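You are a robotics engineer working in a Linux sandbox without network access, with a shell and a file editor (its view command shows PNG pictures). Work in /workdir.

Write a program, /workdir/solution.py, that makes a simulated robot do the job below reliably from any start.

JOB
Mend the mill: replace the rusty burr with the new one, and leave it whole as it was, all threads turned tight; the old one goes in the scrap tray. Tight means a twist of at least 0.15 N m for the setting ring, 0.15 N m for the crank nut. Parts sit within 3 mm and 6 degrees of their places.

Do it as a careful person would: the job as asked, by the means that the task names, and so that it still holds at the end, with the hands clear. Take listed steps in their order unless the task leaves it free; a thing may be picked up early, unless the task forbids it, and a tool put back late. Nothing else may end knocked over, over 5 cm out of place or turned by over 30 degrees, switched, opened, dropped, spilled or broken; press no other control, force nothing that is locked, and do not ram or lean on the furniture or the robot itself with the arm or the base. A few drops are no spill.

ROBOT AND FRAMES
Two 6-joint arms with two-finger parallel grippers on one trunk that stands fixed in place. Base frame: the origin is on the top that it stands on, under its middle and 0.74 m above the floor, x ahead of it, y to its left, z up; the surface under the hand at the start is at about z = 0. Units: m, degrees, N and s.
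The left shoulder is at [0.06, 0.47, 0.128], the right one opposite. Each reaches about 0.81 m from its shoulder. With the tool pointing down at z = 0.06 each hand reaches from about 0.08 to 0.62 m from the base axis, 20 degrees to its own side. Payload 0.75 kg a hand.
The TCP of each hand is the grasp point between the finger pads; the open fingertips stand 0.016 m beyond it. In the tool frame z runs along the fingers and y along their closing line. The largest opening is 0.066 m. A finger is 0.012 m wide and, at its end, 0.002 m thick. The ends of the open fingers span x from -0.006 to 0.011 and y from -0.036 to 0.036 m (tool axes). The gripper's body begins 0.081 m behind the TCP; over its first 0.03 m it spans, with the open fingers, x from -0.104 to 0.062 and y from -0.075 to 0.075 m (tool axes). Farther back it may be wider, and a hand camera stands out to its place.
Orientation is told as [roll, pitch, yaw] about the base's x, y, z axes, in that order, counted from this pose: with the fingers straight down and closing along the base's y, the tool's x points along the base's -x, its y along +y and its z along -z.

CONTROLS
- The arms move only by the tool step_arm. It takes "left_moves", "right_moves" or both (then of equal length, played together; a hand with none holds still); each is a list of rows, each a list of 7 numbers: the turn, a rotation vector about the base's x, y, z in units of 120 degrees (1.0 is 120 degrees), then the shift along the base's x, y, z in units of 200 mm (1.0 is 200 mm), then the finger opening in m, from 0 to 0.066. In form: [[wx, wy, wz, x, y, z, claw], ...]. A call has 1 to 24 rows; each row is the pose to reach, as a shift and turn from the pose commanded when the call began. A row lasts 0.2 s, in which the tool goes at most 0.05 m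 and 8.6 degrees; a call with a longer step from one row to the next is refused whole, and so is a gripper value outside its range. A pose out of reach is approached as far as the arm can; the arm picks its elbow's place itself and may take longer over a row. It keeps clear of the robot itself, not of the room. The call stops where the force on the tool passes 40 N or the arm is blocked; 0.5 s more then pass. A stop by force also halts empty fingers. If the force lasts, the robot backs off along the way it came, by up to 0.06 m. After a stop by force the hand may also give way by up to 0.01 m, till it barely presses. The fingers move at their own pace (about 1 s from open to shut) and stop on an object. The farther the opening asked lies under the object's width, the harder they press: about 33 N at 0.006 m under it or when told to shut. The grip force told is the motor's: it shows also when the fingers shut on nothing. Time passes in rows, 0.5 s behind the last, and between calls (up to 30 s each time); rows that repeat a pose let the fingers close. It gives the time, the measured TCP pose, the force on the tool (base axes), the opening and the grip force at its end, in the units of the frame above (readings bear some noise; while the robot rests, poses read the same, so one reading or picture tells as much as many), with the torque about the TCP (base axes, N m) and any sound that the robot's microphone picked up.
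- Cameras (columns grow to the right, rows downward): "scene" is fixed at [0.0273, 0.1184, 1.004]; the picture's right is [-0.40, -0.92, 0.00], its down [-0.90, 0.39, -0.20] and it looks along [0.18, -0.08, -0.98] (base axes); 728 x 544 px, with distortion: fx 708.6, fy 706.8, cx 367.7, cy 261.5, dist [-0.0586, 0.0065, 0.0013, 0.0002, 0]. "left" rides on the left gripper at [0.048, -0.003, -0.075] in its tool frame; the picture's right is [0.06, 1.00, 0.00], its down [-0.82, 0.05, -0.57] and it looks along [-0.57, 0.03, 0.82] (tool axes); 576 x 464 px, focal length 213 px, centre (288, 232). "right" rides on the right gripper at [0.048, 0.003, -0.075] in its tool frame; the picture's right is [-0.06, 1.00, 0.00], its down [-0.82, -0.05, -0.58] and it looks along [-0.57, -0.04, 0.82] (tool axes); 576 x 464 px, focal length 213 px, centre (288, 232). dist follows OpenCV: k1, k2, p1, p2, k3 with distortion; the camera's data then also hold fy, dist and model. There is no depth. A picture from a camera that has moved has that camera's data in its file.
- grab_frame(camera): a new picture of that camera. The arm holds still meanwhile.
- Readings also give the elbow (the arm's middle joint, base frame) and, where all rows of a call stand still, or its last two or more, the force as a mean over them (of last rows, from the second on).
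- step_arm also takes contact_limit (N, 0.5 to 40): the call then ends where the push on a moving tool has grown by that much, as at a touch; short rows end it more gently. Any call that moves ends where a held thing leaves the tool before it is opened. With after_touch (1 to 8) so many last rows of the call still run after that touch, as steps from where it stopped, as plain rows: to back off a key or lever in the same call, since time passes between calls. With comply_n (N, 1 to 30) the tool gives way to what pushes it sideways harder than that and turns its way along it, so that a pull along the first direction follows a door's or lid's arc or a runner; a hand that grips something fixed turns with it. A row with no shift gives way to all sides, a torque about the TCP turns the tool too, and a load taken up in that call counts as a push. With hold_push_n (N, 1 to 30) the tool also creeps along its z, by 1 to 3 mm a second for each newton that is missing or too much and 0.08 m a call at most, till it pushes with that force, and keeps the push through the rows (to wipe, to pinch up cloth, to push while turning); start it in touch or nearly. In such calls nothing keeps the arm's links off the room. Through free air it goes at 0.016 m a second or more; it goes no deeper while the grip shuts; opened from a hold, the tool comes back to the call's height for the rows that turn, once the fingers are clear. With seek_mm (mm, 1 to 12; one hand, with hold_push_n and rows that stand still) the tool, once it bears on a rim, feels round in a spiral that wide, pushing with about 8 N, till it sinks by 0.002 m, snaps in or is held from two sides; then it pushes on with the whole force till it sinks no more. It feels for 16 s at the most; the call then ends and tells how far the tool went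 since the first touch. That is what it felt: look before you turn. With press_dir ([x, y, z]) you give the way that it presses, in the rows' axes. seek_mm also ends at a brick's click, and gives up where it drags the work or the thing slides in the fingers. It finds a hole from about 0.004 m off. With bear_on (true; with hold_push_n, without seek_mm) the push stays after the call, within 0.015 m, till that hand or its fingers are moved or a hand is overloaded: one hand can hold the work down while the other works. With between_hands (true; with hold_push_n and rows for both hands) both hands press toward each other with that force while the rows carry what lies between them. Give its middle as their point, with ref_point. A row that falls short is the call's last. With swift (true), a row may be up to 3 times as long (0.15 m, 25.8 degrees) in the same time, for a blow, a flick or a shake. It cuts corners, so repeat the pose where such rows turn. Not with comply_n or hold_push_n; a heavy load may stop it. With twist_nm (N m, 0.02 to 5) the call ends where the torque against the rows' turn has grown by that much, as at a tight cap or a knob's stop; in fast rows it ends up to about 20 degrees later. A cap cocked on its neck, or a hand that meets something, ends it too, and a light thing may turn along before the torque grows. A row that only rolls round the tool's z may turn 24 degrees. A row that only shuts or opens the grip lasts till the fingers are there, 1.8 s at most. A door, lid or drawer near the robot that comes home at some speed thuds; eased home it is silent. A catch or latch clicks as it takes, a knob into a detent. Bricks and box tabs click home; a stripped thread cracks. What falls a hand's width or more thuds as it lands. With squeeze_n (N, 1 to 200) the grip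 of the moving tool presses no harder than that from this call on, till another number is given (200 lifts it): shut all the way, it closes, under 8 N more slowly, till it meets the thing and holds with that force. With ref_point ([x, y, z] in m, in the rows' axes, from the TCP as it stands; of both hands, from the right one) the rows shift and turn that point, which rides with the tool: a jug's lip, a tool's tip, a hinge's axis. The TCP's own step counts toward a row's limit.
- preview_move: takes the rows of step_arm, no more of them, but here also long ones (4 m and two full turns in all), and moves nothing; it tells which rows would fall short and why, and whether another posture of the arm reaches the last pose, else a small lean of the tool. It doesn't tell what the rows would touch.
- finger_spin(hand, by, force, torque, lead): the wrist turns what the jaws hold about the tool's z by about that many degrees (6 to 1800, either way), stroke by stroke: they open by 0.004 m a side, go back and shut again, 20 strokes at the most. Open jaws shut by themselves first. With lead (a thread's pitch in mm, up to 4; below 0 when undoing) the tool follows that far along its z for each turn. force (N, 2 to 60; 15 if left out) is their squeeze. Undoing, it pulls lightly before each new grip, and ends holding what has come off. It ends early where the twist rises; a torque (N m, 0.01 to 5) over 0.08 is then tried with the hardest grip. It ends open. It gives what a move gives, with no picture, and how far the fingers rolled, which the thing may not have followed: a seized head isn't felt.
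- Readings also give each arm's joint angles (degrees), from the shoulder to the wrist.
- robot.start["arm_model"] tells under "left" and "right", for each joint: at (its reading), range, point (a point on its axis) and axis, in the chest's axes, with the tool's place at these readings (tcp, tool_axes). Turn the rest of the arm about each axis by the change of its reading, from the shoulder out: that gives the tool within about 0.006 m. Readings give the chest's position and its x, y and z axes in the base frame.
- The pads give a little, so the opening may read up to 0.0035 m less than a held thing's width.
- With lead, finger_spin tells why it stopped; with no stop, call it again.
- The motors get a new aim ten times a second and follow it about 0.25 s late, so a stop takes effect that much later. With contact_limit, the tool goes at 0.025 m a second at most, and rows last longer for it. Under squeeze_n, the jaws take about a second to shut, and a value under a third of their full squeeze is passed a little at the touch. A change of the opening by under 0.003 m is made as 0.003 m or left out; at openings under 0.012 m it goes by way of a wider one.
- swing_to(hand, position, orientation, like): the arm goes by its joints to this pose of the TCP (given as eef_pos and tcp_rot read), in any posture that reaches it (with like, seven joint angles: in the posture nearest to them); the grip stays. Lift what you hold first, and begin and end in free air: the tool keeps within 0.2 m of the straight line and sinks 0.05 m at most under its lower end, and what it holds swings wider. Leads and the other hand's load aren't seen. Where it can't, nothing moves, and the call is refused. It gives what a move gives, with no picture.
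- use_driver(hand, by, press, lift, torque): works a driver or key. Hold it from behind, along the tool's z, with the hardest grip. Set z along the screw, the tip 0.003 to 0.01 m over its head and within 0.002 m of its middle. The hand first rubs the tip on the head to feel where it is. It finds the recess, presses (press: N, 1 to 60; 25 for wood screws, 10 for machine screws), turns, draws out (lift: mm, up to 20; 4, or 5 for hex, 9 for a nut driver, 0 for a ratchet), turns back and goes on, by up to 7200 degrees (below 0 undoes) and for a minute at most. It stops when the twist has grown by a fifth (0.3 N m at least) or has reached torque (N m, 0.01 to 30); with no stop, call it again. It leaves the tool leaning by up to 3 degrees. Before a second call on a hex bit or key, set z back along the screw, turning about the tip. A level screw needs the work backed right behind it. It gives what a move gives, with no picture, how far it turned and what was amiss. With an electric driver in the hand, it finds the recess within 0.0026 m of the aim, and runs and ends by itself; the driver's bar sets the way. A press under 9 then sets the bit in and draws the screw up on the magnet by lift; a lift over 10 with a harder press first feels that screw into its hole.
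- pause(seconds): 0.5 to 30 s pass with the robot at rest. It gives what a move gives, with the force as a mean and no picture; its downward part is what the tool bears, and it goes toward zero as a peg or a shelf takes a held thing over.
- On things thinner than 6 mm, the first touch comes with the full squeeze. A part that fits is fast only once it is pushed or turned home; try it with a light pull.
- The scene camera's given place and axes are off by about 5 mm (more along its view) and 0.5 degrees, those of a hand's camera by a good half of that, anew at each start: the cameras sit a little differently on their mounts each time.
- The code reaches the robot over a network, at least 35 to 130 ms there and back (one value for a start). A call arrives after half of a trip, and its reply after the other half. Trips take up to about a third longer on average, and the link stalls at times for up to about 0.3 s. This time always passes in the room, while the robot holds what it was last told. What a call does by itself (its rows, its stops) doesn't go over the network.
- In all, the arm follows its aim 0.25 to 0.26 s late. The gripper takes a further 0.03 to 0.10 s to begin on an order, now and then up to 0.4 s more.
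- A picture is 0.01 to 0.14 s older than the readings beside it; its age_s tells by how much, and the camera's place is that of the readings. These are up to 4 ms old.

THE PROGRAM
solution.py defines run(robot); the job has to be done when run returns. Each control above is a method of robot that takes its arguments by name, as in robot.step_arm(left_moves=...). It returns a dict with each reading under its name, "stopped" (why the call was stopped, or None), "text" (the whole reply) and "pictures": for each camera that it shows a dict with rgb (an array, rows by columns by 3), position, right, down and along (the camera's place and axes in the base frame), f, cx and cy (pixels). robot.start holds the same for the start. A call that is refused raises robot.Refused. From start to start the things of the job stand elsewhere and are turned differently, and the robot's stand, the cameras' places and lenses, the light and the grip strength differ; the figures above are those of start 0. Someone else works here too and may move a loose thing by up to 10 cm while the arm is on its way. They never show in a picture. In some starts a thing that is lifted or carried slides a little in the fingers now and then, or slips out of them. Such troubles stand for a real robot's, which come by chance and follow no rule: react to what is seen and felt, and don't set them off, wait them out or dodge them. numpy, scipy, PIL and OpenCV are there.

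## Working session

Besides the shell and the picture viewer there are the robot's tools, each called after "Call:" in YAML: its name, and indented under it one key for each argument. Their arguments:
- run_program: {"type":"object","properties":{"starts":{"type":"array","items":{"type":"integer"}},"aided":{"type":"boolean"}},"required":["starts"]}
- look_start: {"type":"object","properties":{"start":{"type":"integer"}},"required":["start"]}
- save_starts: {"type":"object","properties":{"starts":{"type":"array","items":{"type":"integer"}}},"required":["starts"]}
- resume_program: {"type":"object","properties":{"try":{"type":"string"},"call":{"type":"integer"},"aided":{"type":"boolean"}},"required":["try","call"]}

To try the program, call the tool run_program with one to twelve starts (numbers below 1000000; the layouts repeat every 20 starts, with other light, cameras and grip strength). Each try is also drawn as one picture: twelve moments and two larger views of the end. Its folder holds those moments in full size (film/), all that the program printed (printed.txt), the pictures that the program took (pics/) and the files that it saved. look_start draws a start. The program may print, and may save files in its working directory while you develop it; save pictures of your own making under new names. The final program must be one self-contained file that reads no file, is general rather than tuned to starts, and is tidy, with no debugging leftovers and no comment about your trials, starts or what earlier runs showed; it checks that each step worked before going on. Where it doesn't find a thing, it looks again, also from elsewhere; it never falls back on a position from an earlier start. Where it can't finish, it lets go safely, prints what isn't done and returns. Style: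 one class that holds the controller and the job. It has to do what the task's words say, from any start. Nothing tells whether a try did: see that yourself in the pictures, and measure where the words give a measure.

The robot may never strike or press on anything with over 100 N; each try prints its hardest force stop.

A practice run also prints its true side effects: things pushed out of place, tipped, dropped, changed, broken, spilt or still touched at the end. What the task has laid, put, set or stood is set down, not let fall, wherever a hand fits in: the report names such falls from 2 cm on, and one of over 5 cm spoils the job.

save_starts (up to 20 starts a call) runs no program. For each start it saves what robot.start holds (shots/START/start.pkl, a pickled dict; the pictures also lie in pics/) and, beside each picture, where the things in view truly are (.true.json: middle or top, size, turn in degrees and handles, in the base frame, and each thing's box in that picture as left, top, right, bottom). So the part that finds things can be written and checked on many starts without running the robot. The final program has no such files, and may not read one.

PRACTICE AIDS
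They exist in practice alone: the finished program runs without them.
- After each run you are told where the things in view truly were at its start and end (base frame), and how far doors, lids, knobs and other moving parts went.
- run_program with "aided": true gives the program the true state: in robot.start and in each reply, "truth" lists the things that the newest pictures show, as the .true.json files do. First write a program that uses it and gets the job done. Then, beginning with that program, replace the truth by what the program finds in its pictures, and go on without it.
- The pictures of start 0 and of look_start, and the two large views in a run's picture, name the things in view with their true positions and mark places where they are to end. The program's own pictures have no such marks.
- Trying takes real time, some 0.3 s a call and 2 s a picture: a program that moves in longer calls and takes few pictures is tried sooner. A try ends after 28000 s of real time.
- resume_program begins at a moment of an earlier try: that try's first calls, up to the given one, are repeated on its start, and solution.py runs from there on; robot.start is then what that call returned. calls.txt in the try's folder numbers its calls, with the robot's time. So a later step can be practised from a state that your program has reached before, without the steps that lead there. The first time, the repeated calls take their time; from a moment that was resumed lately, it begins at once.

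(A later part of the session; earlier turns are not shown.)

```bash
cd /workdir; cat src/p5_job.py | tail -n +421
```

```text
            self.check_hold(hand, self.watch(hand))
            place = self.on_shaft(hand, SHAFT_TOP + 0.005) @ frame(*offset)
            self.move(hand, self.tool_for(hand, place))
            self.settle(hand, self.tool_for(hand, place))
            if self.slide(hand, place, rest - 0.004) < min(rest + 0.004, SHAFT_TOP - 0.0035):
                self.mounted.append(name)
                self.let_go(hand)
                return
            self.slide(hand, place, SHAFT_TOP + 0.010)
        raise RuntimeError(f'the {name} does not go onto the shaft')

    # ---- threads

    def wrist_roll(self, hand):
        """How far the hand is turned anticlockwise from the middle of its range."""
        return -SIDE[hand] * self.aim[hand][5]

    def torque(self, hand):
        """The twist that the tool feels, anticlockwise seen from above."""
        return self.reading[hand + '_torque'][2]

    def grip_thread(self, hand, name, roll, squeeze):
        """Take a new grip on the nut or the ring with the wrist at a roll; returns the grip's height on the part."""
        foot = self.seat(name)[2, 3]

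        def grasp(higher):
            yaw = self.bearing(hand, self.mill()) + self.wrist_roll(hand)
            return self.reachable(hand, self.pointing_down((*self.mill()[:2, 3], foot + GRASP[name] + higher), yaw))

        for _ in range(3):
            self.release(hand, name)
            self.move(hand, *self.line(self.tool(hand), grasp(0.004)), pace=0.012)
            self.roll(hand, roll - self.wrist_roll(hand))
            self.watch(hand)
            self.settle(hand, grasp(0.0))
            self.shut_on(hand, name, squeeze)
            self.note('grip', None, None, 0, hand=hand, goal=foot + GRASP[name])
            if abs(self.tool(hand)[2, 3] - foot - GRASP[name]) < 0.0035:
                break
        self.aim[hand] = self.motors(hand)
        return self.tool(hand)[2, 3] - foot

    def turn_thread(self, hand, name, angle):
        """Turn the gripped nut or ring, anticlockwise seen from above, and keep count."""
        self.roll(hand, angle)
        self.unscrewed[name] += angle
        self.note('turn', None, None, 0, hand=hand, turned=self.unscrewed[name])

    def shift_aim(self, hand, height):
        """Let the arm aim a little higher or lower; against something firm, it pushes about 1 N a millimetre."""
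        self.aim[hand] = self.solve(hand, frame(z=height) @ self.chain(hand, self.aim[hand])[0], self.aim[hand])

    def draw_back(self, hand, name):
        """Open the fingers round the nut or the ring and draw them up."""
        self.release(hand, name)
        self.rise(hand, 0.205)

    def comes_free(self, hand, name, grip_height):
        """Try whether the unscrewed part lifts off; if the mill comes along, set it back."""
        level = self.tool(hand)[2, 3]
        for _ in range(5):
            self.shift_aim(hand, 0.003)
            self.ease(hand)
            if self.tool(hand)[2, 3] - level > 0.003:
                break
        view = self.behind(self.look(hand), [(name, self.seat(name))])
        spread = np.diag([1 * MM, 1 * MM, 3 * MM, 2 * DEG, 2 * DEG, 2 * DEG]) ** 2
        mill, quality, _ = self.fit([view], SHAPES['mill'], self.mill(), spread, (6, 4, 3, 2, 1.5))
        self.note('lifted mill', view, mill, quality, hand=hand, goal=level)
        if self.tool(hand)[2, 3] - level > 0.003 and mill[2, 3] < 0.002:
            self.take_hold(hand, name, frame(*self.mill()[:2, 3], self.tool(hand)[2, 3] - grip_height))
            return True
        self.move(hand, frame(z=level - self.tool(hand)[2, 3] - 0.002) @ self.tool(hand), rest=1)
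        return False

    def unscrew(self, hand, name):
        """Undo the nut or the ring stroke by stroke, till it comes off its thread."""
        self.hover(hand, name)
        total = THREAD[name] + 100 * DEG
        stroke = total / np.ceil(total / (2 * ROLL_LIMIT))
        for _ in range(14):
            tight = self.unscrewed[name] < 60 * DEG
            grip_height = self.grip_thread(hand, name, ROLL_LIMIT - stroke, 200 if tight else SQUEEZE[name])
            if tight:
                self.shift_aim(hand, -0.008)
                for _ in range(4):
                    self.turn_thread(hand, name, 15 * DEG)
                self.aim[hand] = self.motors(hand)
            while self.wrist_roll(hand) < ROLL_LIMIT - 5 * DEG:
                step = min((110 if self.unscrewed[name] < THREAD[name] - np.pi else 45) * DEG,
                           ROLL_LIMIT - self.wrist_roll(hand))
                self.shift_aim(hand, LEAD[name] * step)
                self.turn_thread(hand, name, step)
                if self.unscrewed[name] > THREAD[name] and self.torque(hand) < -0.14:
                    break
            if self.unscrewed[name] > THREAD[name] and self.comes_free(hand, name, grip_height):
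                return
        raise RuntimeError(f'the {name} does not come off its thread')

    def screw_down(self, hand, name, short=-np.inf):
        """Run the nut or the ring down its thread till it seats, or till it is so far short of its seat."""
        self.hover(hand, name)
        for _ in range(14):
            if self.unscrewed[name] < short + DEG:
                return
            self.grip_thread(hand, name, ROLL_LIMIT, SQUEEZE[name])
            self.shift_aim(hand, -0.006)
            while self.wrist_roll(hand) > 5 * DEG - ROLL_LIMIT and self.unscrewed[name] > short + DEG:
                step = np.clip(self.unscrewed[name] - 100 * DEG, 10 * DEG, 110 * DEG)
                self.turn_thread(hand, name, -min(step, self.wrist_roll(hand) + ROLL_LIMIT))
                if self.torque(hand) > 0.14 and self.unscrewed[name] < np.pi:
                    self.unscrewed[name] = 0.0
                    return
        raise RuntimeError(f'the {name} does not seat')

    def tighten(self, hand, name):
        """Turn the seated nut or ring tight, bearing down so that the mill stays put.

        The twist that is read holds up to 0.06 N m of the arm's friction. A weak grip slips at a lower twist.
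        """
        self.grip_thread(hand, name, 60 * DEG, 200)
        self.shift_aim(hand, -0.012)
        felt = []
        for _ in range(20):
            self.turn_thread(hand, name, -6 * DEG)
            felt.append(self.torque(hand))
            if len(felt) > 1 and np.mean(felt[-2:]) > 0.29 or len(felt) > 9 and np.mean(felt[-5:]) > 0.22:
                self.unscrewed[name] = 0.0
                return
        raise RuntimeError(f'the {name} does not get tight')

    # ---- the job

    def take_off(self, name):
        """Take a part off the mill and stand it on the board."""
        hand = 'right'
        if name in THREAD and name in self.mounted:
            self.unscrew(hand, name)
        elif name in self.mounted:
            self.take_hold(hand, name, self.grip_in_mill(hand, name, self.lean_for(hand, name, self.mill())))
        elif not self.held[hand]:
            self.locate(hand, name)
            return
        if self.is_at_shaft(hand):
            self.lift_off(hand)
        self.put_down(hand, name)
        score, _ = self.search(self.look(hand), name, self.standing[name], 0.012)[0]
        self.note('there ' + name, None, None, 0, score=score)
        if score < 0.12:
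            self.locate(hand, name)

    def is_at_shaft(self, hand):
        """Whether the held part is round the shaft or right above it."""
        return np.linalg.norm((self.held_pose(hand) - self.mill())[:2, 3]) < 0.008

    def scrap(self):
        """Lift the rusty burr out of the mill with the left hand and stand it in the tray."""
        hand, name = 'left', 'rusty burr'
        self.park('right')
        if name in self.mounted:
            self.calibrate(hand)
            self.take_hold(hand, name, self.grip_in_mill(hand, name, self.lean_for(hand, name, self.mill())))
            self.lift_off(hand)
        elif not self.held[hand] and not self.is_scrapped():
            self.pick_up(hand, name)
        if self.held[hand]:
            self.put_down(hand, name)
        self.park(hand)
        if not self.is_scrapped():
            raise RuntimeError('the rusty burr does not show in the tray')

    def put_on(self, name):
        """Fetch a part and put it on the shaft; one that is still held from a failed try is gripped anew."""
        hand = 'right'
        if self.held[hand]:
            self.put_down(hand, name)
        if name not in self.mounted:
            self.pick_up(hand, name)
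            self.slip_on(hand, name)
        self.check_seat(hand, name)

    def screw_tight(self, name):
        """Screw the ring or the nut down and tight. The crank is set straight just before the nut clamps it."""
        hand = 'right'
        if name == 'nut' and self.unscrewed[name] > 0:
            self.screw_down(hand, name, 40 * DEG)
            self.draw_back(hand, name)
            self.set_crank(hand)
        self.screw_down(hand, name)
        self.tighten(hand, name)
        self.draw_back(hand, name)

    def finish(self):
        """Look the mill over and take the hands away."""
        self.look_at_crank('right')
        self.park('right')
        if abs(self.crank_turn) > 6 * DEG:
            raise RuntimeError('the crank is askew')

    def steps(self):
        """The job, step by step: what is to be done, and the call that does it."""
        steps = [('find the things', self.survey)]
        steps += [(f'take off the {name}', self.take_off, name) for name in ('nut', 'crank', 'ring', 'spring')]
        steps.append(('scrap the rusty burr', self.scrap))
        for name in ('new burr', 'spring', 'ring', 'crank', 'nut'):
            steps.append((f'put on the {name}', self.put_on, name))
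            if name in THREAD:
                steps.append((f'screw the {name} tight', self.screw_tight, name))
        return steps + [('leave the crank straight', self.finish)]

    def recover(self):
        """After a mishap: note what has slipped from the fingers, draw the hands up and look round again."""
        for hand in SIDE:
            if self.held[hand] and not self.grips(hand, self.held[hand][0]):
                name = self.held[hand][0]
                if self.is_at_shaft(hand):
                    self.mounted.append(name)
                else:
                    self.standing[name] = self.grounded(self.held_pose(hand))
                self.held[hand] = None
            self.aim[hand] = self.motors(hand)
            if not self.held[hand] and self.opening[hand] == 0:
                self.fingers(hand, self.reading[hand + '_width'] + 0.016)
            self.rise(hand, TRAVEL)
        if self.tray is not None:
            self.survey_again()

    def attempt(self, action, *arguments):
        """Do a step, with more tries after a mishap; tells whether it got done."""
        for tries in range(5):
            try:
                if tries:
                    self.recover()
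                action(*arguments)
                return True
            except (RuntimeError, np.linalg.LinAlgError, self.robot.Refused) as trouble:
                print(f'Trouble: {trouble}')
        return False

    def give_up(self):
        """Set down what is held and take the hands away."""
        self.recover()
        for hand in SIDE:
            if self.held[hand]:
                self.put_down(hand, self.held[hand][0])
            self.park(hand)

    def mend(self):
        """Do the job, or say what is left of it."""
        steps = self.steps()
        while steps and self.attempt(*steps[0][1:]):
            steps.pop(0)
        if steps:
            self.attempt(self.give_up)
            print('Not done:', ', '.join(step[0] for step in steps))


def run(robot):
    MillMender(robot).mend()
```

```bash
cd /workdir; cat src/p3_vision.py src/p4_find.py
```

```text
    # ---- outlines and edges

    @staticmethod
    def project(view, points):
        """The pixels at which a view shows points of the base frame."""
        local = (points - view['pose'][:3, 3]) @ view['pose'][:3, :3]
        depth = np.maximum(local[..., 2], 2 * MM)
        x, y = local[..., 0] / depth, local[..., 1] / depth
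        if view['dist'] is not None:
            k1, k2, p1, p2, k3 = view['dist']
            r2 = x * x + y * y
            gain = 1 + r2 * (k1 + r2 * (k2 + r2 * k3))
            x, y = (x * gain + 2 * p1 * x * y + p2 * (r2 + 2 * x * x),
                    y * gain + 2 * p2 * x * y + p1 * (r2 + 2 * y * y))
        return np.stack([x, y], -1) * view['focal'] + view['centre']

    @staticmethod
    def back_project(view, pixels, height):
        """The points at this height that a view shows at these pixels."""
        flat = (np.reshape(pixels, (-1, 1, 2)) - view['centre']) / view['focal']
        if view['dist'] is not None:
            flat = cv2.undistortPoints(flat, np.eye(3), np.array(view['dist']))
        rays = np.c_[flat[:, 0], np.ones(len(flat))] @ view['pose'][:3, :3].T
        eye = view['pose'][:3, 3]
        return eye + rays * ((height - eye[2]) / np.minimum(rays[:, 2], -1e-3))[:, None]

    def hull(self, view, points):
        """A convex solid's outline in a view: its corners, their pixels and the sides' outward normals."""
        pixels = self.project(view, points)
        order = cv2.convexHull(pixels.astype(np.float32), returnPoints=False)[:, 0]
        sides = np.roll(pixels[order], -1, 0) - pixels[order]
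        normals = sides[:, ::-1] * (1, -1) / (np.hypot(*sides.T)[:, None] + 1e-9)
        return order, pixels[order], normals

    @staticmethod
    def outside(hull, pixels):
        """How far pixels lie outside a hull; below zero they are in it."""
        _, corners, normals = hull
        return (pixels @ normals.T - (corners * normals).sum(1)).max(1)

    def outline(self, view, shape, pose):
        """Samples along the edges that a view should show: points of the shape, normals and contrasts."""
        hulls = [self.hull(view, apply(pose, corners)) for _, _, corners in shape]
        size = np.array(view['image'].shape[1::-1])
        samples = []
        for index, (colour, contrast, corners) in enumerate(shape):
            if contrast is HIDING:
                continue
            order, pixels, normals = hulls[index]
            along = np.r_[0, np.cumsum(np.hypot(*(np.roll(pixels, -1, 0) - pixels).T))]
            marks = np.interp(np.arange(0.5, along[-1], np.clip(along[-1] / 250, 1.5, 5)), along, np.arange(len(along)))
            side, share = marks.astype(int), (marks % 1)[:, None]
            points = corners[order[side]] * (1 - share) + corners[np.roll(order, -1)[side]] * share
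            pixels = self.project(view, apply(pose, points))
            shown = ((pixels > 4) & (pixels < size - 5)).all(1)
            for other, hull in enumerate(hulls):
                if other != index and shape[other][0] == colour:
                    shown &= self.outside(hull, pixels) > -0.3
                elif other > index:
                    shown &= self.outside(hull, pixels) > 1.2
            for hull in view['covered']:
                shown &= self.outside(hull, pixels) > 1.5
            samples.append(np.c_[points, normals[side], np.full(len(side), contrast)][shown])
        samples = np.concatenate(samples)
        return samples[:, :3], samples[:, 3:5], samples[:, 5]

    @staticmethod
    def edges(view, pixels, normals, contrasts, reach):
        """The nearest clear edge along each normal: its pixel, and whether there is one."""
        steps = np.arange(-reach - 1.5, reach + 1.51, 0.25)
        lines = pixels[:, None] + steps[:, None] * normals[:, None]
        across = normals[:, None, ::-1] * (-1, 1)
        colours = sum(cv2.remap(view['image'], (lines + side * across).astype(np.float32), None, cv2.INTER_LINEAR,
                                borderMode=cv2.BORDER_REPLICATE) for side in (-1, 0, 1)) / 3
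        change = colours[:, 6:] - colours[:, :-6]
        strength = np.where(contrasts[:, None] == ANY, np.sqrt((change ** 2).mean(2)),
                            contrasts[:, None] * change.mean(2))
        relative = strength / (colours[:, 3:-3].mean(2) + 25)
        steps, rows = steps[3:-3], np.arange(len(pixels))
        peaks = (strength[:, 2:-2] >= strength[:, :-4]) & (strength[:, 2:-2] >= strength[:, 4:])
        best = (relative[:, 2:-2] * peaks * np.exp(-0.4 * (steps[2:-2] / reach) ** 2)).argmax(1) + 2
        before, top, after = (strength[rows, best + shift] for shift in (-2, 0, 2))
        offset = steps[best] + np.clip(0.25 * (before - after) / np.minimum(before - 2 * top + after, -1e-6), -0.5, 0.5)
        return pixels + offset[:, None] * normals, peaks[rows, best - 2] & (relative[rows, best] > 0.06)

    def fit(self, views, shape, guess, spread, reaches=(4, 3, 2, 1.5), start=None):
        """Fit a shape to the edges in some views, given the guess's covariance in the shape's axes.

        Returns the pose, the share of the outline that lies on edges, and the pose's covariance.
        """
        prior = np.linalg.inv(spread)
        six = np.zeros(6) if start is None else gap(guess, start)
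        for reach in reaches:
            found, total = [], 0
            for view in views:
                pose = guess @ twist(six)
                points, normals, contrasts = self.outline(view, shape, pose)
                if len(points):
                    pixels, clear = self.edges(view, self.project(view, apply(pose, points)), normals, contrasts, reach)
                    found.append((view, points[clear], normals[clear], pixels[clear]))
                    total += len(points)
            if total < 15:
                return guess, 0.0, spread

            def misses(change):
                moved = guess @ twist(change)
                return np.concatenate([((self.project(view, apply(moved, points)) - pixels) * normals).sum(1)
                                       for view, points, normals, pixels in found])

            miss = misses(six)
            slope = np.stack([(misses(six + step) - miss) / 1e-5 for step in np.eye(6) * 1e-5], 1)
            for scale in (reach, reach / 2, reach / 3, reach / 4, reach / 4):
                weighted = slope.T / (1 + (miss / scale) ** 2) / (0.3 * reach ** 2) ** 2
                information = prior + weighted @ slope
                change = -np.linalg.solve(information, weighted @ miss + prior @ six)
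                six, miss = six + change, miss + slope @ change
            matched = (np.abs(miss) < 0.7).sum()
        return guess @ twist(six), matched / total, np.linalg.inv(information)

    @staticmethod
    def edge_fields(view, blur):
        """A view's edge directions as complex numbers: signed by brightness, and unsigned at twice the angle."""
        if blur not in view['fields']:
            image = cv2.GaussianBlur(np.log(view['image'] + 25), (0, 0), blur)
            slope = (cv2.Sobel(image, -1, 1, 0) + 1j * cv2.Sobel(image, -1, 0, 1)) / 8 * blur
            signed = slope.mean(2)
            view['fields'][blur] = np.stack([signed / (np.abs(signed) + 0.04),
                                             (slope ** 2).mean(2) / ((np.abs(slope) ** 2).mean(2) + 0.03 ** 2)])
        return view['fields'][blur]

    def scan(self, view, shape, guess, span, turns=(0.0,), blur=1.0):
        """Slide and turn a shape over the level round a guess; returns (score, pose) of each tile, the best first."""
        fields = self.edge_fields(view, blur)
        step = blur * np.linalg.norm(guess[:3, 3] - view['pose'][:3, 3]) / view['focal'][0]
        tiles = int(np.ceil(span / (10 * step)))
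        middles = (np.arange(tiles) * 2 + 1 - tiles) * span / tiles
        ticks = np.arange(-(span / tiles // step), span / tiles // step + 1) * step
        shifts = np.stack(np.meshgrid(ticks, ticks, 0.0), -1).reshape(-1, 3)
        results = [(0.0, guess)]
        for start in (frame(x, y) @ guess @ frame(yaw=turn) for x in middles for y in middles for turn in turns):
            points, normals, contrasts = self.outline(view, shape, start)
            if len(points) < 15:
                continue
            points, normals, contrasts = (item[::1 + len(item) // 150] for item in (points, normals, contrasts))
            pixels = self.project(view, apply(start, points) + shifts[:, None]).round().astype(int)
            ways = normals[:, 0] - 1j * normals[:, 1]
            seen = fields[(contrasts == ANY).astype(int), pixels[..., 1].clip(0, fields.shape[1] - 1),
                          pixels[..., 0].clip(0, fields.shape[2] - 1)]
            scores = (seen * np.where(contrasts == ANY, ways ** 2, ways * contrasts)).real.sum(1) / (len(ways) + 8)
            results.append((scores.max(), frame(*shifts[scores.argmax()]) @ start))
        return sorted(results, key=lambda result: -result[0])

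    # ---- looking

    @staticmethod
    def camera_pose(picture):
        """A camera's pose as its picture tells it."""
        pose = frame(*picture['position'])
        axes = np.array([picture['right'], picture['down'], picture['along']])
        pose[:3, :3] = Rotation.from_matrix(axes.T).as_matrix()
        return pose

    def look(self, camera):
        """Take a picture; returns a view."""
        picture = self.robot.grab_frame(camera=camera)['pictures'][camera]
        view = {'camera': camera, 'image': picture['rgb'].astype(np.float32), 'dist': picture.get('dist'),
                'focal': np.array([picture['f'], picture.get('fy', picture['f'])]),
                'centre': np.array([picture['cx'], picture['cy']]) - 0.5,
                'pose': frame(*self.scene_shift) @ self.camera_pose(picture), 'covered': [], 'fields': {}}
        if camera in SIDE:
            told = self.camera_pose(picture) @ np.linalg.inv(self.mount[camera])
            view['motors'] = self.solve(camera, told, self.motors(camera))
            view['width'] = self.reading[camera + '_width']
            self.place_camera(view)
        return view

    def true_camera(self, view, calibration):
        """Where the hand's camera truly was for a view."""
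        hand = view['camera']
        return (self.true_pose(hand, view['motors'], calibration) @ self.mount[hand]
                @ twist(calibration[ARM_VALUES[hand]][9:]))

    def place_camera(self, view):
        """Give a hand's view its calibrated pose, and the outlines of the fingers that cover it."""
        view['tool'] = self.true_pose(view['camera'], view['motors'], self.calibration)
        view['pose'] = self.true_camera(view, self.calibration)
        view['covered'] = [self.hull(view, apply(view['tool'], (FINGER + (0, view['width'] / 2, 0)) * (1, side, 1)))
                           for side in (-1, 1)]

    def behind(self, view, things):
        """A view in which these things, given as (name, pose), cover what lies behind them."""
        hulls = [self.hull(view, apply(pose, corners)) for name, pose in things for _, _, corners in SHAPES[name]]
        return {**view, 'covered': view['covered'] + hulls}

    def place(self, name, calibration=None):
        """The pose of the mill or the board."""
        x, y, yaw = (self.calibration if calibration is None else calibration)[PLACE_VALUES[name]]
        return frame(x, y, 0.0, yaw)

    def mill(self):
        """The mill's pose."""
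        return self.place('mill')

    def set_place(self, name, pose):
        """Note that the mill or the board stands about at a new pose."""
        values = PLACE_VALUES[name]
        self.calibration[values] = *pose[:2, 3], heading(pose)
        self.spread[values] = self.spread[:, values] = 0.0
        self.spread[values, values] = np.diag([4 * MM, 4 * MM, 1.5 * DEG]) ** 2

    def seat(self, name):
        """A part's pose in the mill."""
        risen = LEAD[name] * np.clip(self.unscrewed[name], 0.0, THREAD[name]) if name in THREAD else 0.0
        return self.mill() @ frame(z=SEAT[name] + risen, yaw=self.crank_turn if name == 'crank' else 0.0)

    def mill_shape(self):
        """The mill with its parts; of these, only the threaded ones sit truly enough to be fitted."""
        shape = list(SHAPES['mill'])
        for name in self.mounted:
            place = np.linalg.solve(self.mill(), self.seat(name))
            shape += [(name + colour, contrast if name in THREAD and colour != 'bore' else HIDING, apply(place, corners))
                      for colour, contrast, corners in SHAPES[name]]
        return shape if 'nut' in self.mounted else shape + SHAPES['tip']

    def past_load(self, view):
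        """A hand's view in which the held part covers what lies behind it."""
        held = self.held[view['camera']]
        return self.behind(view, [(held[0], view['tool'] @ held[1])] if held else [])

    def track(self, view, name, shift=0.0, turn=0.0):
        """Refine the arm's calibration and the pose of the mill or the board from a hand's view.

        The shift and turn say how far the thing may have gone since it was last seen. Returns the share of
        its outline that showed, or zero if the view was of no use.
        """
        self.place_camera(view)
        hand, guess = view['camera'], self.place(name)
        drift = np.zeros(36)
        drift[ARM_VALUES[hand]], drift[PLACE_VALUES[name]] = 0.01 * ARM_SPREAD, (shift, shift, turn)
        spread = self.spread + np.diag(drift ** 2)
        slope = np.zeros((6, 36))
        for index in np.r_[ARM_VALUES[hand], PLACE_VALUES[name]]:
            other = self.calibration + 1e-5 * np.eye(36)[index]
            slope[:, index] = gap(guess, view['pose'] @ np.linalg.solve(self.true_camera(view, other),
                                                                        self.place(name, other))) / 1e-5
        joints = slope[:, ARM_VALUES[hand]][:, :6]
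        expected = (slope @ spread @ slope.T + joints @ joints.T * (0.03 * DEG) ** 2
                    + np.diag(np.repeat([0.15 * MM, 0.05 * DEG], 3) ** 2))
        shape = self.mill_shape() if name == 'mill' else SHAPES[name]
        pose, quality, after = self.match(self.past_load(view), shape, guess, expected)
        surprise = gap(guess, pose) @ np.linalg.solve(expected, gap(guess, pose))
        self.note(name, view, pose, quality, surprise=surprise)
        if quality < 0.45 or surprise > 80:
            return 0.0
        gain = spread @ slope.T @ np.linalg.inv(expected)
        self.calibration = self.calibration + gain @ gap(guess, pose)
        self.spread = spread - gain @ (expected - after) @ gain.T
        self.place_camera(view)
        return quality

    def match(self, view, shape, guess, spread):
        """Fit a big shape from several starts, as many as the guess's covariance calls for; returns the best fit."""
        sigma = np.sqrt(np.diag(spread))
        span = 3 * np.hypot(*sigma[:2]) + 3 * MM
        turns = np.arange(-(sigma[5] // DEG), sigma[5] // DEG + 1) * 3 * DEG
        loose = spread + np.diag(np.repeat([1 * MM, 0.3 * DEG], 3) ** 2)
        starts = [self.fit([view], shape, guess, loose, (6, 4, 2))[0]]
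        tilts = [(0, 0)] + [(-1, -1), (-1, 1), (1, -1), (1, 1)] * int(sigma[3:5].max() > DEG)
        for tilt in tilts:
            scanned = self.scan(view, shape, guess @ twist([0, 0, 0, *(sigma[3:5] * tilt), 0]), span, turns,
                                blur=2.0 if span > 0.015 else 1.0)[0][1]
            starts.append(self.fit([view], shape, scanned, loose, (8, 6, 4, 3) if span > 0.015 else (3, 2))[0])
        return max((self.fit([view], shape, guess, spread, (2, 1.5), start) for start in starts),
                   key=lambda result: result[1])

    def watch(self, hand, name='mill'):
        """Look at the mill or the board from where the hand is and follow it if it has moved; returns the view."""
        view = self.look(hand)
        if not (self.track(view, name, 2 * MM, 2.5 * DEG) or self.track(view, name, 0.02, 6 * DEG)):
            raise RuntimeError(f'the {name} is not where it was')
        return view

    def calibrate(self, hand):
        """Look at the mill and the board from several sides, till the arm knows where its tool truly is.

        One view that is read wrongly can spoil the rest, so poor results are worked out again in other orders.
        """
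        before, looks, qualities = (self.calibration, self.spread), [], []
        for name, height, back, roll, lean, sway in LOOKOUTS:
            if name == 'mill' or hand == 'right':
                above = frame(*self.place(name)[:2, 3], height, self.bearing(hand, self.place(name)))
                self.move(hand, self.reachable(hand, above @ twist([-back, 0, 0, sway * DEG, -lean * DEG, 0])
                                               @ frame(yaw=roll * DEG) @ FINGERS_DOWN), rest=1)
                looks.append((self.look(hand), name))
                qualities.append(self.track(*looks[-1]))
        results = [(np.mean(qualities), self.calibration, self.spread)]
        while len(results) < 5 and max(result[0] for result in results) < 0.75:
            self.calibration, self.spread = before
            looks = looks[2:] + looks[:2]
            results.append((np.mean([self.track(*look) for look in looks]), self.calibration, self.spread))
        quality, self.calibration, self.spread = max(results, key=lambda result: result[0])
        if quality < 0.5:
            self.calibration, self.spread = before
            raise RuntimeError(f'the {hand} hand does not see the mill well')

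    def blobs(self, view, mask, height, least):
        """The places at this height of a mask's patches that cover at least some area, the largest first."""
        _, _, stats, middles = cv2.connectedComponentsWithStats(
            cv2.morphologyEx(mask.astype(np.uint8), cv2.MORPH_OPEN, np.ones((3, 3), np.uint8)))
        places = self.back_project(view, middles, height)
        areas = stats[:, cv2.CC_STAT_AREA] * (np.linalg.norm(places - view['pose'][:3, 3], axis=1) / view['focal'][0]) ** 2
        return [places[index] for index in np.argsort(-areas)
                if index and areas[index] > least and np.abs(places[index, :2] - (0.25, 0)).max() < 0.55][:3]

    def spot(self, view, name):
        """Search a view for the mill, the board or the tray by colour and outline; returns its pose or None."""
        red, green, blue = np.log(cv2.blur(view['image'], (3, 3)) + 10).transpose(2, 0, 1)
        lit = green > np.percentile(green, 40)
        if name != 'mill':
            tint = blue - red if name == 'board' else green - red
            mask = (tint - np.median(tint[lit]) > 0.15) & lit if name == 'board' else tint - np.median(tint[lit]) > 0.2
            places = self.blobs(view, mask, 0.01, 0.012 if name == 'board' else 0.003)
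            span, guesses = 0.025, [frame(*place[:2], 0.0, yaw) for place in places for yaw in np.arange(45) * 4 * DEG]
        elif self.tray is None:
            knobs = self.blobs(view, red - green > 0.75, SEAT['crank'] + KNOB[2], 1e-4)
            span, guesses = 0.008, [frame(*knob[:2], 0.0, yaw) @ frame(-KNOB[0])
                                    for knob in knobs for yaw in np.arange(90) * 4 * DEG]
        else:
            span, guesses = 0.12, [self.mill() @ frame(yaw=turn) for turn in np.arange(-11, 12) * 4 * DEG]
        scores = [self.scan(view, SHAPES[name], guess, span, blur=2.0)[0] for guess in guesses]
        if not scores:
            return None
        guess = max(scores, key=lambda result: result[0])[1]
        spread = np.diag([0.01, 0.01, 0.005, 0.5 * DEG, 0.5 * DEG, 4 * DEG]) ** 2
        pose, quality, _ = self.fit([view], SHAPES[name], guess, spread, (5, 3, 2))
        self.note(name, view, pose, quality)
        return frame(*pose[:2, 3], 0.0, heading(pose)) if quality > 0.45 else None

    def search(self, view, name, guess, span):
        """The likeliest places of a standing part round a guess, as (score, pose), the best first."""
        turns = [0.0] if name != 'crank' else np.arange(72) * 5 * DEG if span > 0.05 else np.arange(-4, 5) * 3 * DEG
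        spread = np.diag([2 * MM, 2 * MM, 3 * MM, 3 * DEG, 3 * DEG, 5 * DEG]) ** 2
        found = []
        for score, pose in self.scan(view, SHAPES[name], guess, span, turns)[:10]:
            pose, quality, _ = self.fit([view], SHAPES[name], pose, spread, (2, 1.5))
            found.append((score * quality, pose))
        return sorted(found, key=lambda result: -result[0])

    def sits(self, view, name):
        """Whether a hand's view shows the topmost part at its seat in the mill. One view tells its height only roughly."""
        spread = np.diag([1 * MM, 1 * MM, 2 * MM, 1 * DEG, 3 * DEG, 3 * DEG]) ** 2
        pose, quality, _ = self.fit([view], SHAPES[name], self.seat(name), spread)
        self.note('sits ' + name, view, pose, quality, change=gap(self.seat(name), pose))
        return quality > 0.35 and (np.abs(gap(self.seat(name), pose)[:3]) < np.array([3, 3, 8]) * MM).all()

    def pixels_of(self, view, points):
        """The rows and columns of those points that a view shows clear of what covers it."""
        pixels = self.project(view, points)
        shown = ((pixels > 0) & (pixels < np.array(view['image'].shape[1::-1]) - 1)).all(1)
        for hull in view['covered']:
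            shown &= self.outside(hull, pixels) > 5
        return tuple(pixels[shown].round().astype(int).T[::-1])

    def is_bare(self, view, posts):
        """Whether a hand's view shows the board bare round these posts, apart from what is known to stand there."""
        grid = apply(self.place('board'), level_grid(104, 84, 8))
        grid = grid[(np.linalg.norm(grid[:, None, :2] - posts[:, :2], axis=2) < posts[:, 2] + 0.014).any(1)]
        view = self.behind(self.past_load(view), [('pegs', self.place('board')), *self.standing.items()])
        sharp = np.abs(self.edge_fields(view, 1.0)[1][self.pixels_of(view, grid)]) > 0.85
        self.note('bare', None, None, 0, odd=sharp.sum(), of=len(sharp))
        return sharp.sum() < 8

    def is_scrapped(self):
        """Whether the scene camera shows something rusty in the teal tray."""
        view = self.look('scene')
        red, green, _ = np.log(view['image'][self.pixels_of(view, apply(self.tray, level_grid(48, 38, 14)))] + 10).T
        rusty = red - green - np.median(red - green) > 0.4
        self.note('scrapped', None, None, 0, odd=rusty.sum(), of=len(rusty))
        return rusty.sum() > 60
```

```bash
cd /workdir; cat dev/devtail.py dev/t1.py dev/lg.sh dev/mk.sh dev/ed.py; ls runs/034_start90 runs/034_start90/film; W=175 dev/lg.sh 034_start90 1 1 | head -150
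```

```text
# ======== development wrapper
import sys, pickle, glob, traceback, time
np.set_printoptions(precision=1, suppress=True, linewidth=250, sign=' ', floatmode='fixed')
TN = {'new burr': 'new burr', 'rusty burr': 'rusty burr', 'spring': 'mill spring', 'ring': 'setting ring', 'crank': 'mill crank',
      'nut': 'crank nut', 'mill': 'spice mill box', 'board': 'mill parts board', 'tray': 'scrap tray'}
U = np.array([1e3] * 3 + [1 / DEG] * 3)


class Tap:
    def __init__(s, robot, n=0):
        s.r, s.n, s.truth, s.start, s.pics = robot, n, None, robot.start, 0

    def __getattr__(s, name):
        if name == 'Refused': return s.r.Refused

        def f(**k):
            s.n += 1
            r = getattr(s.r, name)(**k)
            if name == 'grab_frame':
                t = r.get('truth'); s.truth = t['things'] if isinstance(t, dict) else t; s.pics += 1
            elif r.get('stopped') or 'sound' in r or any('reach' in x or 'heard' in x for x in r):
                print('   !!', s.n, name, r.get('stopped'), [x for x in r['text'].split('\n') if not x.startswith(('t:', 'left', 'right_', 'chest'))])
            return r
        return f


def true_of(truth, name):
    for x in truth or []:
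        if x['name'] == TN.get(name) and 'centre' in x:
            T = frame(*x['centre'][:2], x['foot_top_z'][0], x['yaw'] * DEG)
            return (T @ frame(-.042) if name == 'crank' else T), x['tilt']
    return None, None


class Dev(MillMender):
    notes = []

    def P(s, *a):
        print(f"{s.robot.n:4d} {s.reading['t']:6.1f}", *a)

    def look(s, camera):
        v = MillMender.look(s, camera); v['truth'] = s.robot.truth; v['call'] = s.robot.n; v['pic'] = s.robot.pics
        return v

    def note(s, tag, view, pose, q, **k):
        out = f'{tag}'
        if view is not None:
            out += f" {view['camera'][0]} q{q:.2f}"
            lite = lambda v: {a: b for a, b in v.items() if a not in ('image', 'fields')}
            s.notes.append(dict(tag=tag, view=lite(view), pose=pose, q=q, views=[lite(v) for v in k.pop('views', [])], cal=s.calibration.copy()))
        if pose is not None:
            out += f' at {pose[:3, 3] * 1e3} y{heading(pose) / DEG:.1f} t{np.arccos(min(1, pose[2, 2])) / DEG:.1f}'
            name = next((n for n in TN if tag.endswith(n)), None)
            if view is not None and name:
                T, tilt = true_of(view['truth'], name)
                if T is not None:
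                    e = (pose[:3, 3] - T[:3, 3]) * 1e3
                    M = true_of(view['truth'], 'mill')[0]
                    if name != 'mill' and M is not None and s.calibration[30]: s.gauge = (s.mill()[:3, 3] - M[:3, 3]) * 1e3
                    out += f' err {e}' + (f' ey{wrap(heading(pose) - heading(T)) / DEG:.1f}' if name in ('mill', 'crank', 'board') else f" rel {e - getattr(s, 'gauge', 0)}") + f' T{tilt}'
        if 'hand' in k:
            h = k.pop('hand'); t = s.tool(h); r = s.reading
            out += f" tool-mill {(t[:3, 3] - s.mill()[:3, 3]) * 1e3} roll {s.wrist_roll(h) / DEG:.0f} F {r[h + '_contact_force']} Tz {r[h + '_torque'][2]} w {r[h + '_width']} g {r[h + '_grip_force']}"
            if tag == 'slide': out += f' off {(pose[:2, 3] - s.mill()[:2, 3]) * 1e3}'
        for a, b in k.items():
            out += f' {a} ' + (f'{b * U}' if a == 'change' else f'{b / DEG:.1f}' if a == 'turned' else f'{b * 1e3:.1f}' if a == 'goal' else f'{np.round(b, 2).tolist()}')
        s.P(out)

    def settle(s, hand, pose, tolerance=0.5 * MM):
        n = s.robot.n; e0 = (s.tool(hand)[:3, 3] - pose[:3, 3]) * 1e3
        MillMender.settle(s, hand, pose, tolerance)
        s.P('settle', s.robot.n - n, e0, '->', (s.tool(hand)[:3, 3] - pose[:3, 3]) * 1e3, 'rot %.1f' % (np.abs(gap(s.tool(hand), pose)[3:]).max() / DEG))

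    def calibrate(s, hand):
        MillMender.calibrate(s, hand); v = s.calibration[ARM_VALUES[hand]]
        s.P('cal', np.round(v[:9] / DEG, 2).tolist(), v[9:12] * 1e3, np.round(v[12:] / DEG, 2).tolist(), 'mill', s.calibration[30:] * ([1e3, 1e3, 1 / DEG] * 2))

    def recover(s):
        s.P('RECOVER'); print('recover at call', s.robot.n, file=sys.stderr); MillMender.recover(s)

    def checkpoint(s, index):
        s.drive('right', [s.command['right']])
        state = {k: v for k, v in s.__dict__.items() if k != 'robot'}; state['reading'] = None
        pickle.dump((index, s.robot.n, state), open(f"ck_{s.reading['t']:.1f}_{s.reading['right_eef_pos'][0]:.4f}.pkl", 'wb'))
        pickle.dump(s.notes, open('notes.pkl', 'wb'))


def dev(robot, upto=99, cls=Dev):
    sys.stdout = open('log.txt', 'w', buffering=1)
    first = 0
    if 'arm_model' in robot.start and robot.start['t'] < 0.5:
        m = cls(Tap(robot))
    else:
        key = lambda f: abs(float(f.split('_')[-2]) - robot.start['t']) + 1e3 * abs(float(f.split('_')[-1][:-4]) - robot.start['right_eef_pos'][0])
        f = min(glob.glob('/workdir/runs/*/ck_*.pkl'), key=key); print('resume', f, robot.start['t'], robot.start['right_eef_pos'], key(f))
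        first, n, state = pickle.load(open(f, 'rb'))
        m = cls.__new__(cls); m.__dict__.update(state); m.robot = Tap(robot, n); m.reading = robot.start
    try:
        for index, (what, action, *arguments) in enumerate(m.steps()):
            if first <= index < upto:
                m.P('=====', index, what)
                if not m.attempt(action, *arguments):
                    m.attempt(m.give_up); raise RuntimeError('gave up')
                m.checkpoint(index + 1)
                m.P('CHECKPOINT after', index)
    except Exception:
        traceback.print_exc(file=sys.stdout); print('FAILED', file=sys.stderr)
        try: m.look('scene'); m.look('right')
        except Exception: pass
    pickle.dump(m.notes, open('notes.pkl', 'wb'))
    return m


def run(robot):
    dev(robot)
#!/bin/bash
# lg.sh RUN from to [grep -v pattern]
awk -v a=$2 -v b=$3 '/=====/{s=$4} s>=a && s<=b' /workdir/runs/$1/log.txt | grep -vE "${4:-XXXX}" | sed -E 's/  +/ /g; s/\[ /[/g; s/ T0//; s/surprise/S/; s/tool-mill/tm/' | cut -c1-${W:-190}
#!/bin/bash
# mk.sh [devfile]: build solution.py from the parts, optionally with a dev tail
cd /workdir; cat src/p1_head.py src/p2_arm.py src/p3_vision.py src/p4_find.py src/p5_job.py > dev/core.py
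cp dev/core.py solution.py
if [ -n "$1" ]; then cat dev/devtail.py "$1" >> solution.py; fi
python3 -m py_compile solution.py && wc -l solution.py
def sub(f,a,b,n=1):
    s=open(f).read(); assert s.count(a)>=1,(f,a); open(f,'w').write(s.replace(a,b) if n==0 else s.replace(a,b,n))
def between(f,a,b,new):
    s=open(f).read(); i=s.index(a); j=s.index(b,i); open(f,'w').write(s[:i]+new+s[j:])
h,a,v,f,j=['/workdir/src/'+x for x in('p1_head.py','p2_arm.py','p3_vision.py','p4_find.py','p5_job.py')]
runs/034_start90:
calls.txt
ck_1067.0_0.4125.pkl
ck_1136.6_0.4133.pkl
ck_1189.5_0.4154.pkl
ck_258.5_0.4073.pkl
ck_305.9_0.2913.pkl
ck_468.3_0.4389.pkl
ck_50.9_0.3380.pkl
ck_508.8_0.3894.pkl
ck_592.3_0.3357.pkl
ck_655.5_0.4137.pkl
ck_904.9_0.4139.pkl
ck_959.4_0.4135.pkl
film
film.png
log.txt
notes.pkl
pics
printed.txt
solution.py

runs/034_start90/film:
00_0s.png
01_49s.png
02_125s.png
03_197s.png
04_304s.png
05_562s.png
06_692s.png
07_831s.png
08_1022s.png
09_1259s.png
10_1452s.png
11_1457s.png
 32 50.9 ===== 1 take off the nut
 35 55.9 mill r q0.82 at [379.6 -8.3 0.4] y110.1 t0.0 err [6.6 -2.3 0.4] ey0.1 S 0.75
 40 61.9 mill r q0.78 at [379.9 -8.7 0.2] y110.4 t0.2 err [6.9 -2.7 0.2] ey0.4 S 6.77
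 48 70.1 settle 8 [-0.5 0.4 7.2] -> [-0.1 -0.1 -1.6] rot 0.1
 49 71.0 grip tm [-1.0 -0.6 169.0] roll -119 F [-7.9, -10.1, -0.3] Tz -0.04 w 0.023 g 29.4 goal 169.0
 50 72.2 turn tm [-1.0 -0.8 168.9] roll -104 F [-4.1, -5.1, 0.1] Tz -0.06 w 0.023 g 28.9 turned 15.0
 51 73.2 turn tm [-0.9 -0.8 168.8] roll -89 F [3.4, 5.5, 11.0] Tz -0.06 w 0.023 g 28.8 turned 30.0
 52 74.2 turn tm [-0.9 -0.8 168.8] roll -74 F [4.2, 4.9, 9.7] Tz -0.06 w 0.023 g 29.5 turned 45.0
 53 75.1 turn tm [-0.9 -0.7 168.8] roll -59 F [-0.9, -2.4, -0.4] Tz -0.03 w 0.023 g 29.0 turned 60.0
 54 77.1 turn tm [-1.2 -0.8 168.4] roll 51 F [-0.4, -0.5, -4.5] Tz 0.03 w 0.023 g 29.0 turned 170.0
 55 79.0 turn tm [-1.0 -0.7 168.8] roll 160 F [-5.6, -8.4, -7.1] Tz -0.01 w 0.023 g 29.0 turned 279.0
 60 85.3 mill r q0.76 at [379.9 -8.0 0.2] y110.4 t0.1 err [6.9 -2.0 0.2] ey0.4 S 2.94
 61 86.6 settle 1 [0.3 -0.2 3.9] -> [0.0 0.0 -0.1] rot 0.4
 62 88.0 grip tm [-1.4 0.2 169.4] roll -119 F [4.5, 7.8, 6.7] Tz 0.0 w 0.0232 g 22.7 goal 169.6
 63 89.9 turn tm [-1.5 -1.7 169.8] roll -9 F [0.7, 1.2, 2.5] Tz -0.04 w 0.0232 g 22.0 turned 389.0
 64 91.9 turn tm [0.1 -1.3 170.2] roll 101 F [4.1, 5.6, 3.6] Tz -0.04 w 0.0232 g 22.7 turned 499.0
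 65 93.5 turn tm [0.2 -0.4 170.4] roll 160 F [0.1, -0.9, -3.9] Tz -0.01 w 0.0232 g 22.6 turned 557.7
 70 99.5 mill r q0.75 at [380.2 -8.0 0.2] y110.5 t0.1 err [7.2 -2.0 0.2] ey-0.5 S 1.55
 78 107.5 settle 8 [-0.4 0.7 7.8] -> [-0.1 -0.7 -4.4] rot 0.4
 79 108.9 grip tm [-0.2 -0.8 166.1] roll -119 F [2.9, 5.3, -0.4] Tz 0.0 w 0.0223 g 22.4 goal 170.2
 84 112.8 mill r q0.77 at [380.2 -7.7 0.0] y110.6 t0.1 err [7.2 -1.7 0.0] ey-0.4 S 1.16
 88 117.0 settle 4 [0.9 0.4 8.8] -> [-0.1 0.5 1.2] rot 0.2
 89 118.6 grip tm [-1.3 0.3 169.7] roll -119 F [6.9, 10.8, 4.5] Tz 0.06 w 0.023 g 22.5 goal 170.2
 90 120.5 turn tm [-0.0 -1.6 169.8] roll -9 F [4.5, 5.3, 2.2] Tz -0.02 w 0.023 g 22.2 turned 667.7
 91 122.5 turn tm [2.2 -2.1 170.4] roll 101 F [-4.9, -8.6, -3.3] Tz -0.03 w 0.023 g 22.3 turned 777.7
 92 124.1 turn tm [2.0 -1.2 170.4] roll 160 F [1.3, -1.0, -0.4] Tz -0.05 w 0.023 g 22.4 turned 836.4
 97 130.5 mill r q0.78 at [382.4 -8.2 0.1] y112.3 t0.1 err [6.4 -1.2 0.1] ey0.3 S 2.52
 105 138.6 settle 8 [-2.5 1.2 9.8] -> [1.0 -0.8 2.1] rot 0.1
 106 139.9 grip tm [0.0 -0.1 173.0] roll -119 F [3.5, 5.4, 0.2] Tz -0.01 w 0.0232 g 22.8 goal 170.9
 107 141.9 turn tm [-1.0 -1.1 173.5] roll -9 F [-5.1, -7.4, -0.3] Tz -0.06 w 0.023 g 21.4 turned 946.4
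 108 143.9 turn tm [-0.9 -1.0 173.9] roll 101 F [4.0, 5.9, 7.8] Tz -0.03 w 0.0235 g 22.8 turned 1056.4
 109 145.4 turn tm [0.1 -1.1 174.2] roll 160 F [2.3, 3.0, 3.7] Tz -0.04 w 0.023 g 21.7 turned 1115.0
 114 151.5 mill r q0.73 at [383.3 -8.3 0.2] y112.9 t0.0 err [7.3 -1.3 0.2] ey-0.1 S 0.94
 122 159.7 settle 8 [0.2 0.8 5.9] -> [0.5 0.6 0.9] rot 0.3
 123 161.0 grip tm [-1.6 0.6 170.1] roll -119 F [-6.4, -7.0, -2.6] Tz -0.04 w 0.0232 g 22.3 goal 171.5
 124 163.1 turn tm [0.4 -2.4 169.5] roll -9 F [-2.0, -5.3, 0.5] Tz -0.03 w 0.023 g 22.0 turned 1225.0
 125 165.1 turn tm [2.8 -2.3 170.1] roll 101 F [1.1, 0.1, -0.2] Tz -0.04 w 0.023 g 22.0 turned 1335.0
 126 166.7 turn tm [2.3 -1.1 170.6] roll 160 F [2.8, 2.5, -0.6] Tz -0.01 w 0.023 g 22.5 turned 1393.5
 131 172.9 mill r q0.76 at [385.9 -9.2 0.1] y114.8 t0.1 err [6.9 -2.2 0.1] ey-0.2 S 3.03
 135 177.0 settle 4 [-1.4 1.1 2.3] -> [-0.1 0.2 -1.2] rot 0.1
 136 178.4 grip tm [-0.8 -0.6 168.6] roll -119 F [-4.2, -6.0, 0.1] Tz -0.02 w 0.0225 g 22.9 goal 172.1
 141 182.3 mill r q0.78 at [385.8 -9.3 0.2] y114.8 t0.1 err [6.8 -1.3 0.2] ey-0.2 S 1.6
 142 183.6 settle 1 [0.4 1.6 -1.8] -> [0.0 0.3 -0.8] rot 0.3
 143 185.0 grip tm [-1.5 -0.2 173.3] roll -119 F [5.3, 7.2, 5.4] Tz 0.02 w 0.023 g 22.8 goal 172.1
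 144 186.9 turn tm [-1.5 -1.1 173.4] roll -9 F [-7.1, -10.9, -2.5] Tz -0.03 w 0.023 g 22.0 turned 1503.5
 145 189.1 turn tm [-0.7 -0.8 173.9] roll 101 F [2.8, 4.1, 5.8] Tz -0.01 w 0.0232 g 23.1 turned 1613.5
 146 190.7 turn tm [-0.7 -0.4 173.9] roll 160 F [-0.8, -1.0, 0.0] Tz -0.06 w 0.023 g 22.6 turned 1672.5
 151 196.8 mill r q0.77 at [385.8 -8.9 0.1] y114.9 t0.0 err [6.8 -0.9 0.1] ey-0.1 S 0.46
 155 200.9 settle 4 [0.4 0.7 2.1] -> [-0.5 -0.1 1.0] rot 0.1
 156 202.1 grip tm [-1.5 0.2 173.4] roll -119 F [-1.0, -1.2, 5.0] Tz 0.01 w 0.0232 g 23.1 goal 172.7
 157 204.0 turn tm [-0.9 -1.5 173.2] roll -9 F [-3.1, -5.9, -2.9] Tz -0.04 w 0.0232 g 22.7 turned 1782.5
 158 206.0 turn tm [0.6 -1.5 173.3] roll 101 F [-2.9, -5.0, -4.9] Tz -0.03 w 0.0232 g 23.1 turned 1892.5
 159 207.6 turn tm [0.7 -0.8 174.0] roll 160 F [0.7, -0.5, -0.8] Tz -0.03 w 0.0232 g 22.4 turned 1951.2
 164 213.7 mill r q0.75 at [386.9 -9.1 0.2] y115.9 t0.0 err [6.9 -1.1 0.2] ey-0.1 S 1.29
 172 221.7 settle 8 [-0.5 1.0 1.6] -> [0.8 1.0 0.8] rot 0.1
 173 223.1 grip tm [-1.3 1.1 173.2] roll -119 F [-3.1, -3.8, -0.8] Tz 0.0 w 0.0232 g 22.5 goal 173.3
 174 225.1 turn tm [2.7 -1.8 173.1] roll -9 F [-2.0, -4.6, -1.0] Tz -0.02 w 0.023 g 22.5 turned 2061.2
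 175 226.6 turn tm [4.4 -3.2 172.6] roll 36 F [-1.5, -4.3, -0.7] Tz -0.03 w 0.023 g 22.4 turned 2106.2
 176 228.2 turn tm [5.4 -2.8 172.6] roll 81 F [-4.4, -6.8, -1.1] Tz 0.0 w 0.023 g 21.7 turned 2151.2
 177 229.8 turn tm [5.4 -1.8 172.8] roll 126 F [8.0, 10.7, 6.2] Tz 0.0 w 0.023 g 22.0 turned 2196.2
 178 231.1 turn tm [4.8 -0.9 173.6] roll 160 F [6.7, 6.7, 4.1] Tz -0.01 w 0.023 g 22.3 turned 2229.9
 181 232.7 lifted mill r q0.95 at [391.1 -10.1 -1.2] y120.1 t0.9 err [6.1 -1.1 -1.2] ey0.1 tm [-0.1 0.3 185.0] roll 160 F [-6.6, -8.5, -3.8] Tz -0.01 w 0.023 g 22.9 goal 173.6
 182 233.8 slide at [388.3 -7.5 166.5] y-149.0 t2.4 tm [1.1 0.8 186.3] roll 160 F [7.2, 11.0, 2.9] Tz 0.01 w 0.023 g 21.4 off [1.4 1.5] goal 170.0
 185 236.7 settle 3 [1.6 1.5 -3.5] -> [0.3 1.5 -2.5] rot 0.3
 186 236.7 mill r q0.85 at [392.2 -9.9 -0.5] y120.1 t0.1 err [7.2 -0.9 -0.5] ey0.1 S 11.94
 186 236.7 held nut r q0.69 at [387.1 -7.4 168.5] y-147.7 t4.8 err [7.1 -0.4 2.5] rel [-0.1 0.2 2.5] T10 change [0.9 0.1 0.7 -0.1 2.4 1.3]
 190 246.0 board r q0.95 at [371.0 -293.1 -0.7] y77.1 t0.1 err [5.0 -2.1 -0.7] ey0.1 S 3.03
 190 246.0 held nut r q0.79 at [415.6 -383.0 72.4] y13.8 t0.7 err [5.6 -2.0 1.4] rel [-1.5 -1.5 1.4] T7 change [0.1 -0.1 -0.6 0.0 0.7 -0.0]
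 190 246.0 bare odd 0 of 364
 192 249.2 slide at [413.5 -383.5 17.4] y13.9 t0.1 tm [19.3 -374.4 37.0] roll 3 F [5.7, 0.8, -1.3] Tz 0.01 w 0.023 g 22.1 off [21.4 -373.9] goal 17.4
 193 250.4 slide at [413.8 -383.1 16.8] y13.6 t0.4 tm [19.5 -374.1 36.5] roll 3 F [1.8, 0.0, 1.0] Tz -0.03 w 0.023 g 22.2 off [21.7 -373.6] goal 15.5
 194 251.3 slide at [412.7 -383.4 12.7] y13.6 t0.1 tm [18.5 -374.3 32.4] roll 3 F [-1.4, -0.1, 1.2] Tz 0.0 w 0.023 g 22.7 off [20.6 -373.8] goal 13.5
 195 252.1 slide at [412.6 -383.4 12.5] y13.6 t0.0 tm [18.4 -374.3 32.1] roll 3 F [0.8, 0.6, 1.3] Tz -0.03 w 0.023 g 22.1 off [20.5 -373.8] goal 11.6
 196 253.1 slide at [413.3 -383.0 10.2] y13.6 t0.3 tm [19.0 -374.0 29.9] roll 3 F [1.1, -0.9, 1.9] Tz -0.01 w 0.023 g 22.5 off [21.2 -373.5] goal 9.7
 197 253.8 slide at [413.1 -383.1 9.0] y13.7 t0.2 tm [18.8 -374.1 28.7] roll 3 F [0.0, 1.2, 6.2] Tz -0.01 w 0.023 g 21.9 off [21.0 -373.6] goal 7.7
 198 254.6 slide at [413.2 -383.1 8.9] y13.7 t0.2 tm [18.9 -374.1 28.6] roll 3 F [-1.9, 0.4, 11.3] Tz -0.01 w 0.023 g 22.5 off [21.1 -373.6] goal 5.8
 198 254.6 down nut at [413.2 -383.1 8.9] y13.7 t0.2
 202 257.6 there nut score 0.67
 203 258.5 CHECKPOINT after 1
```

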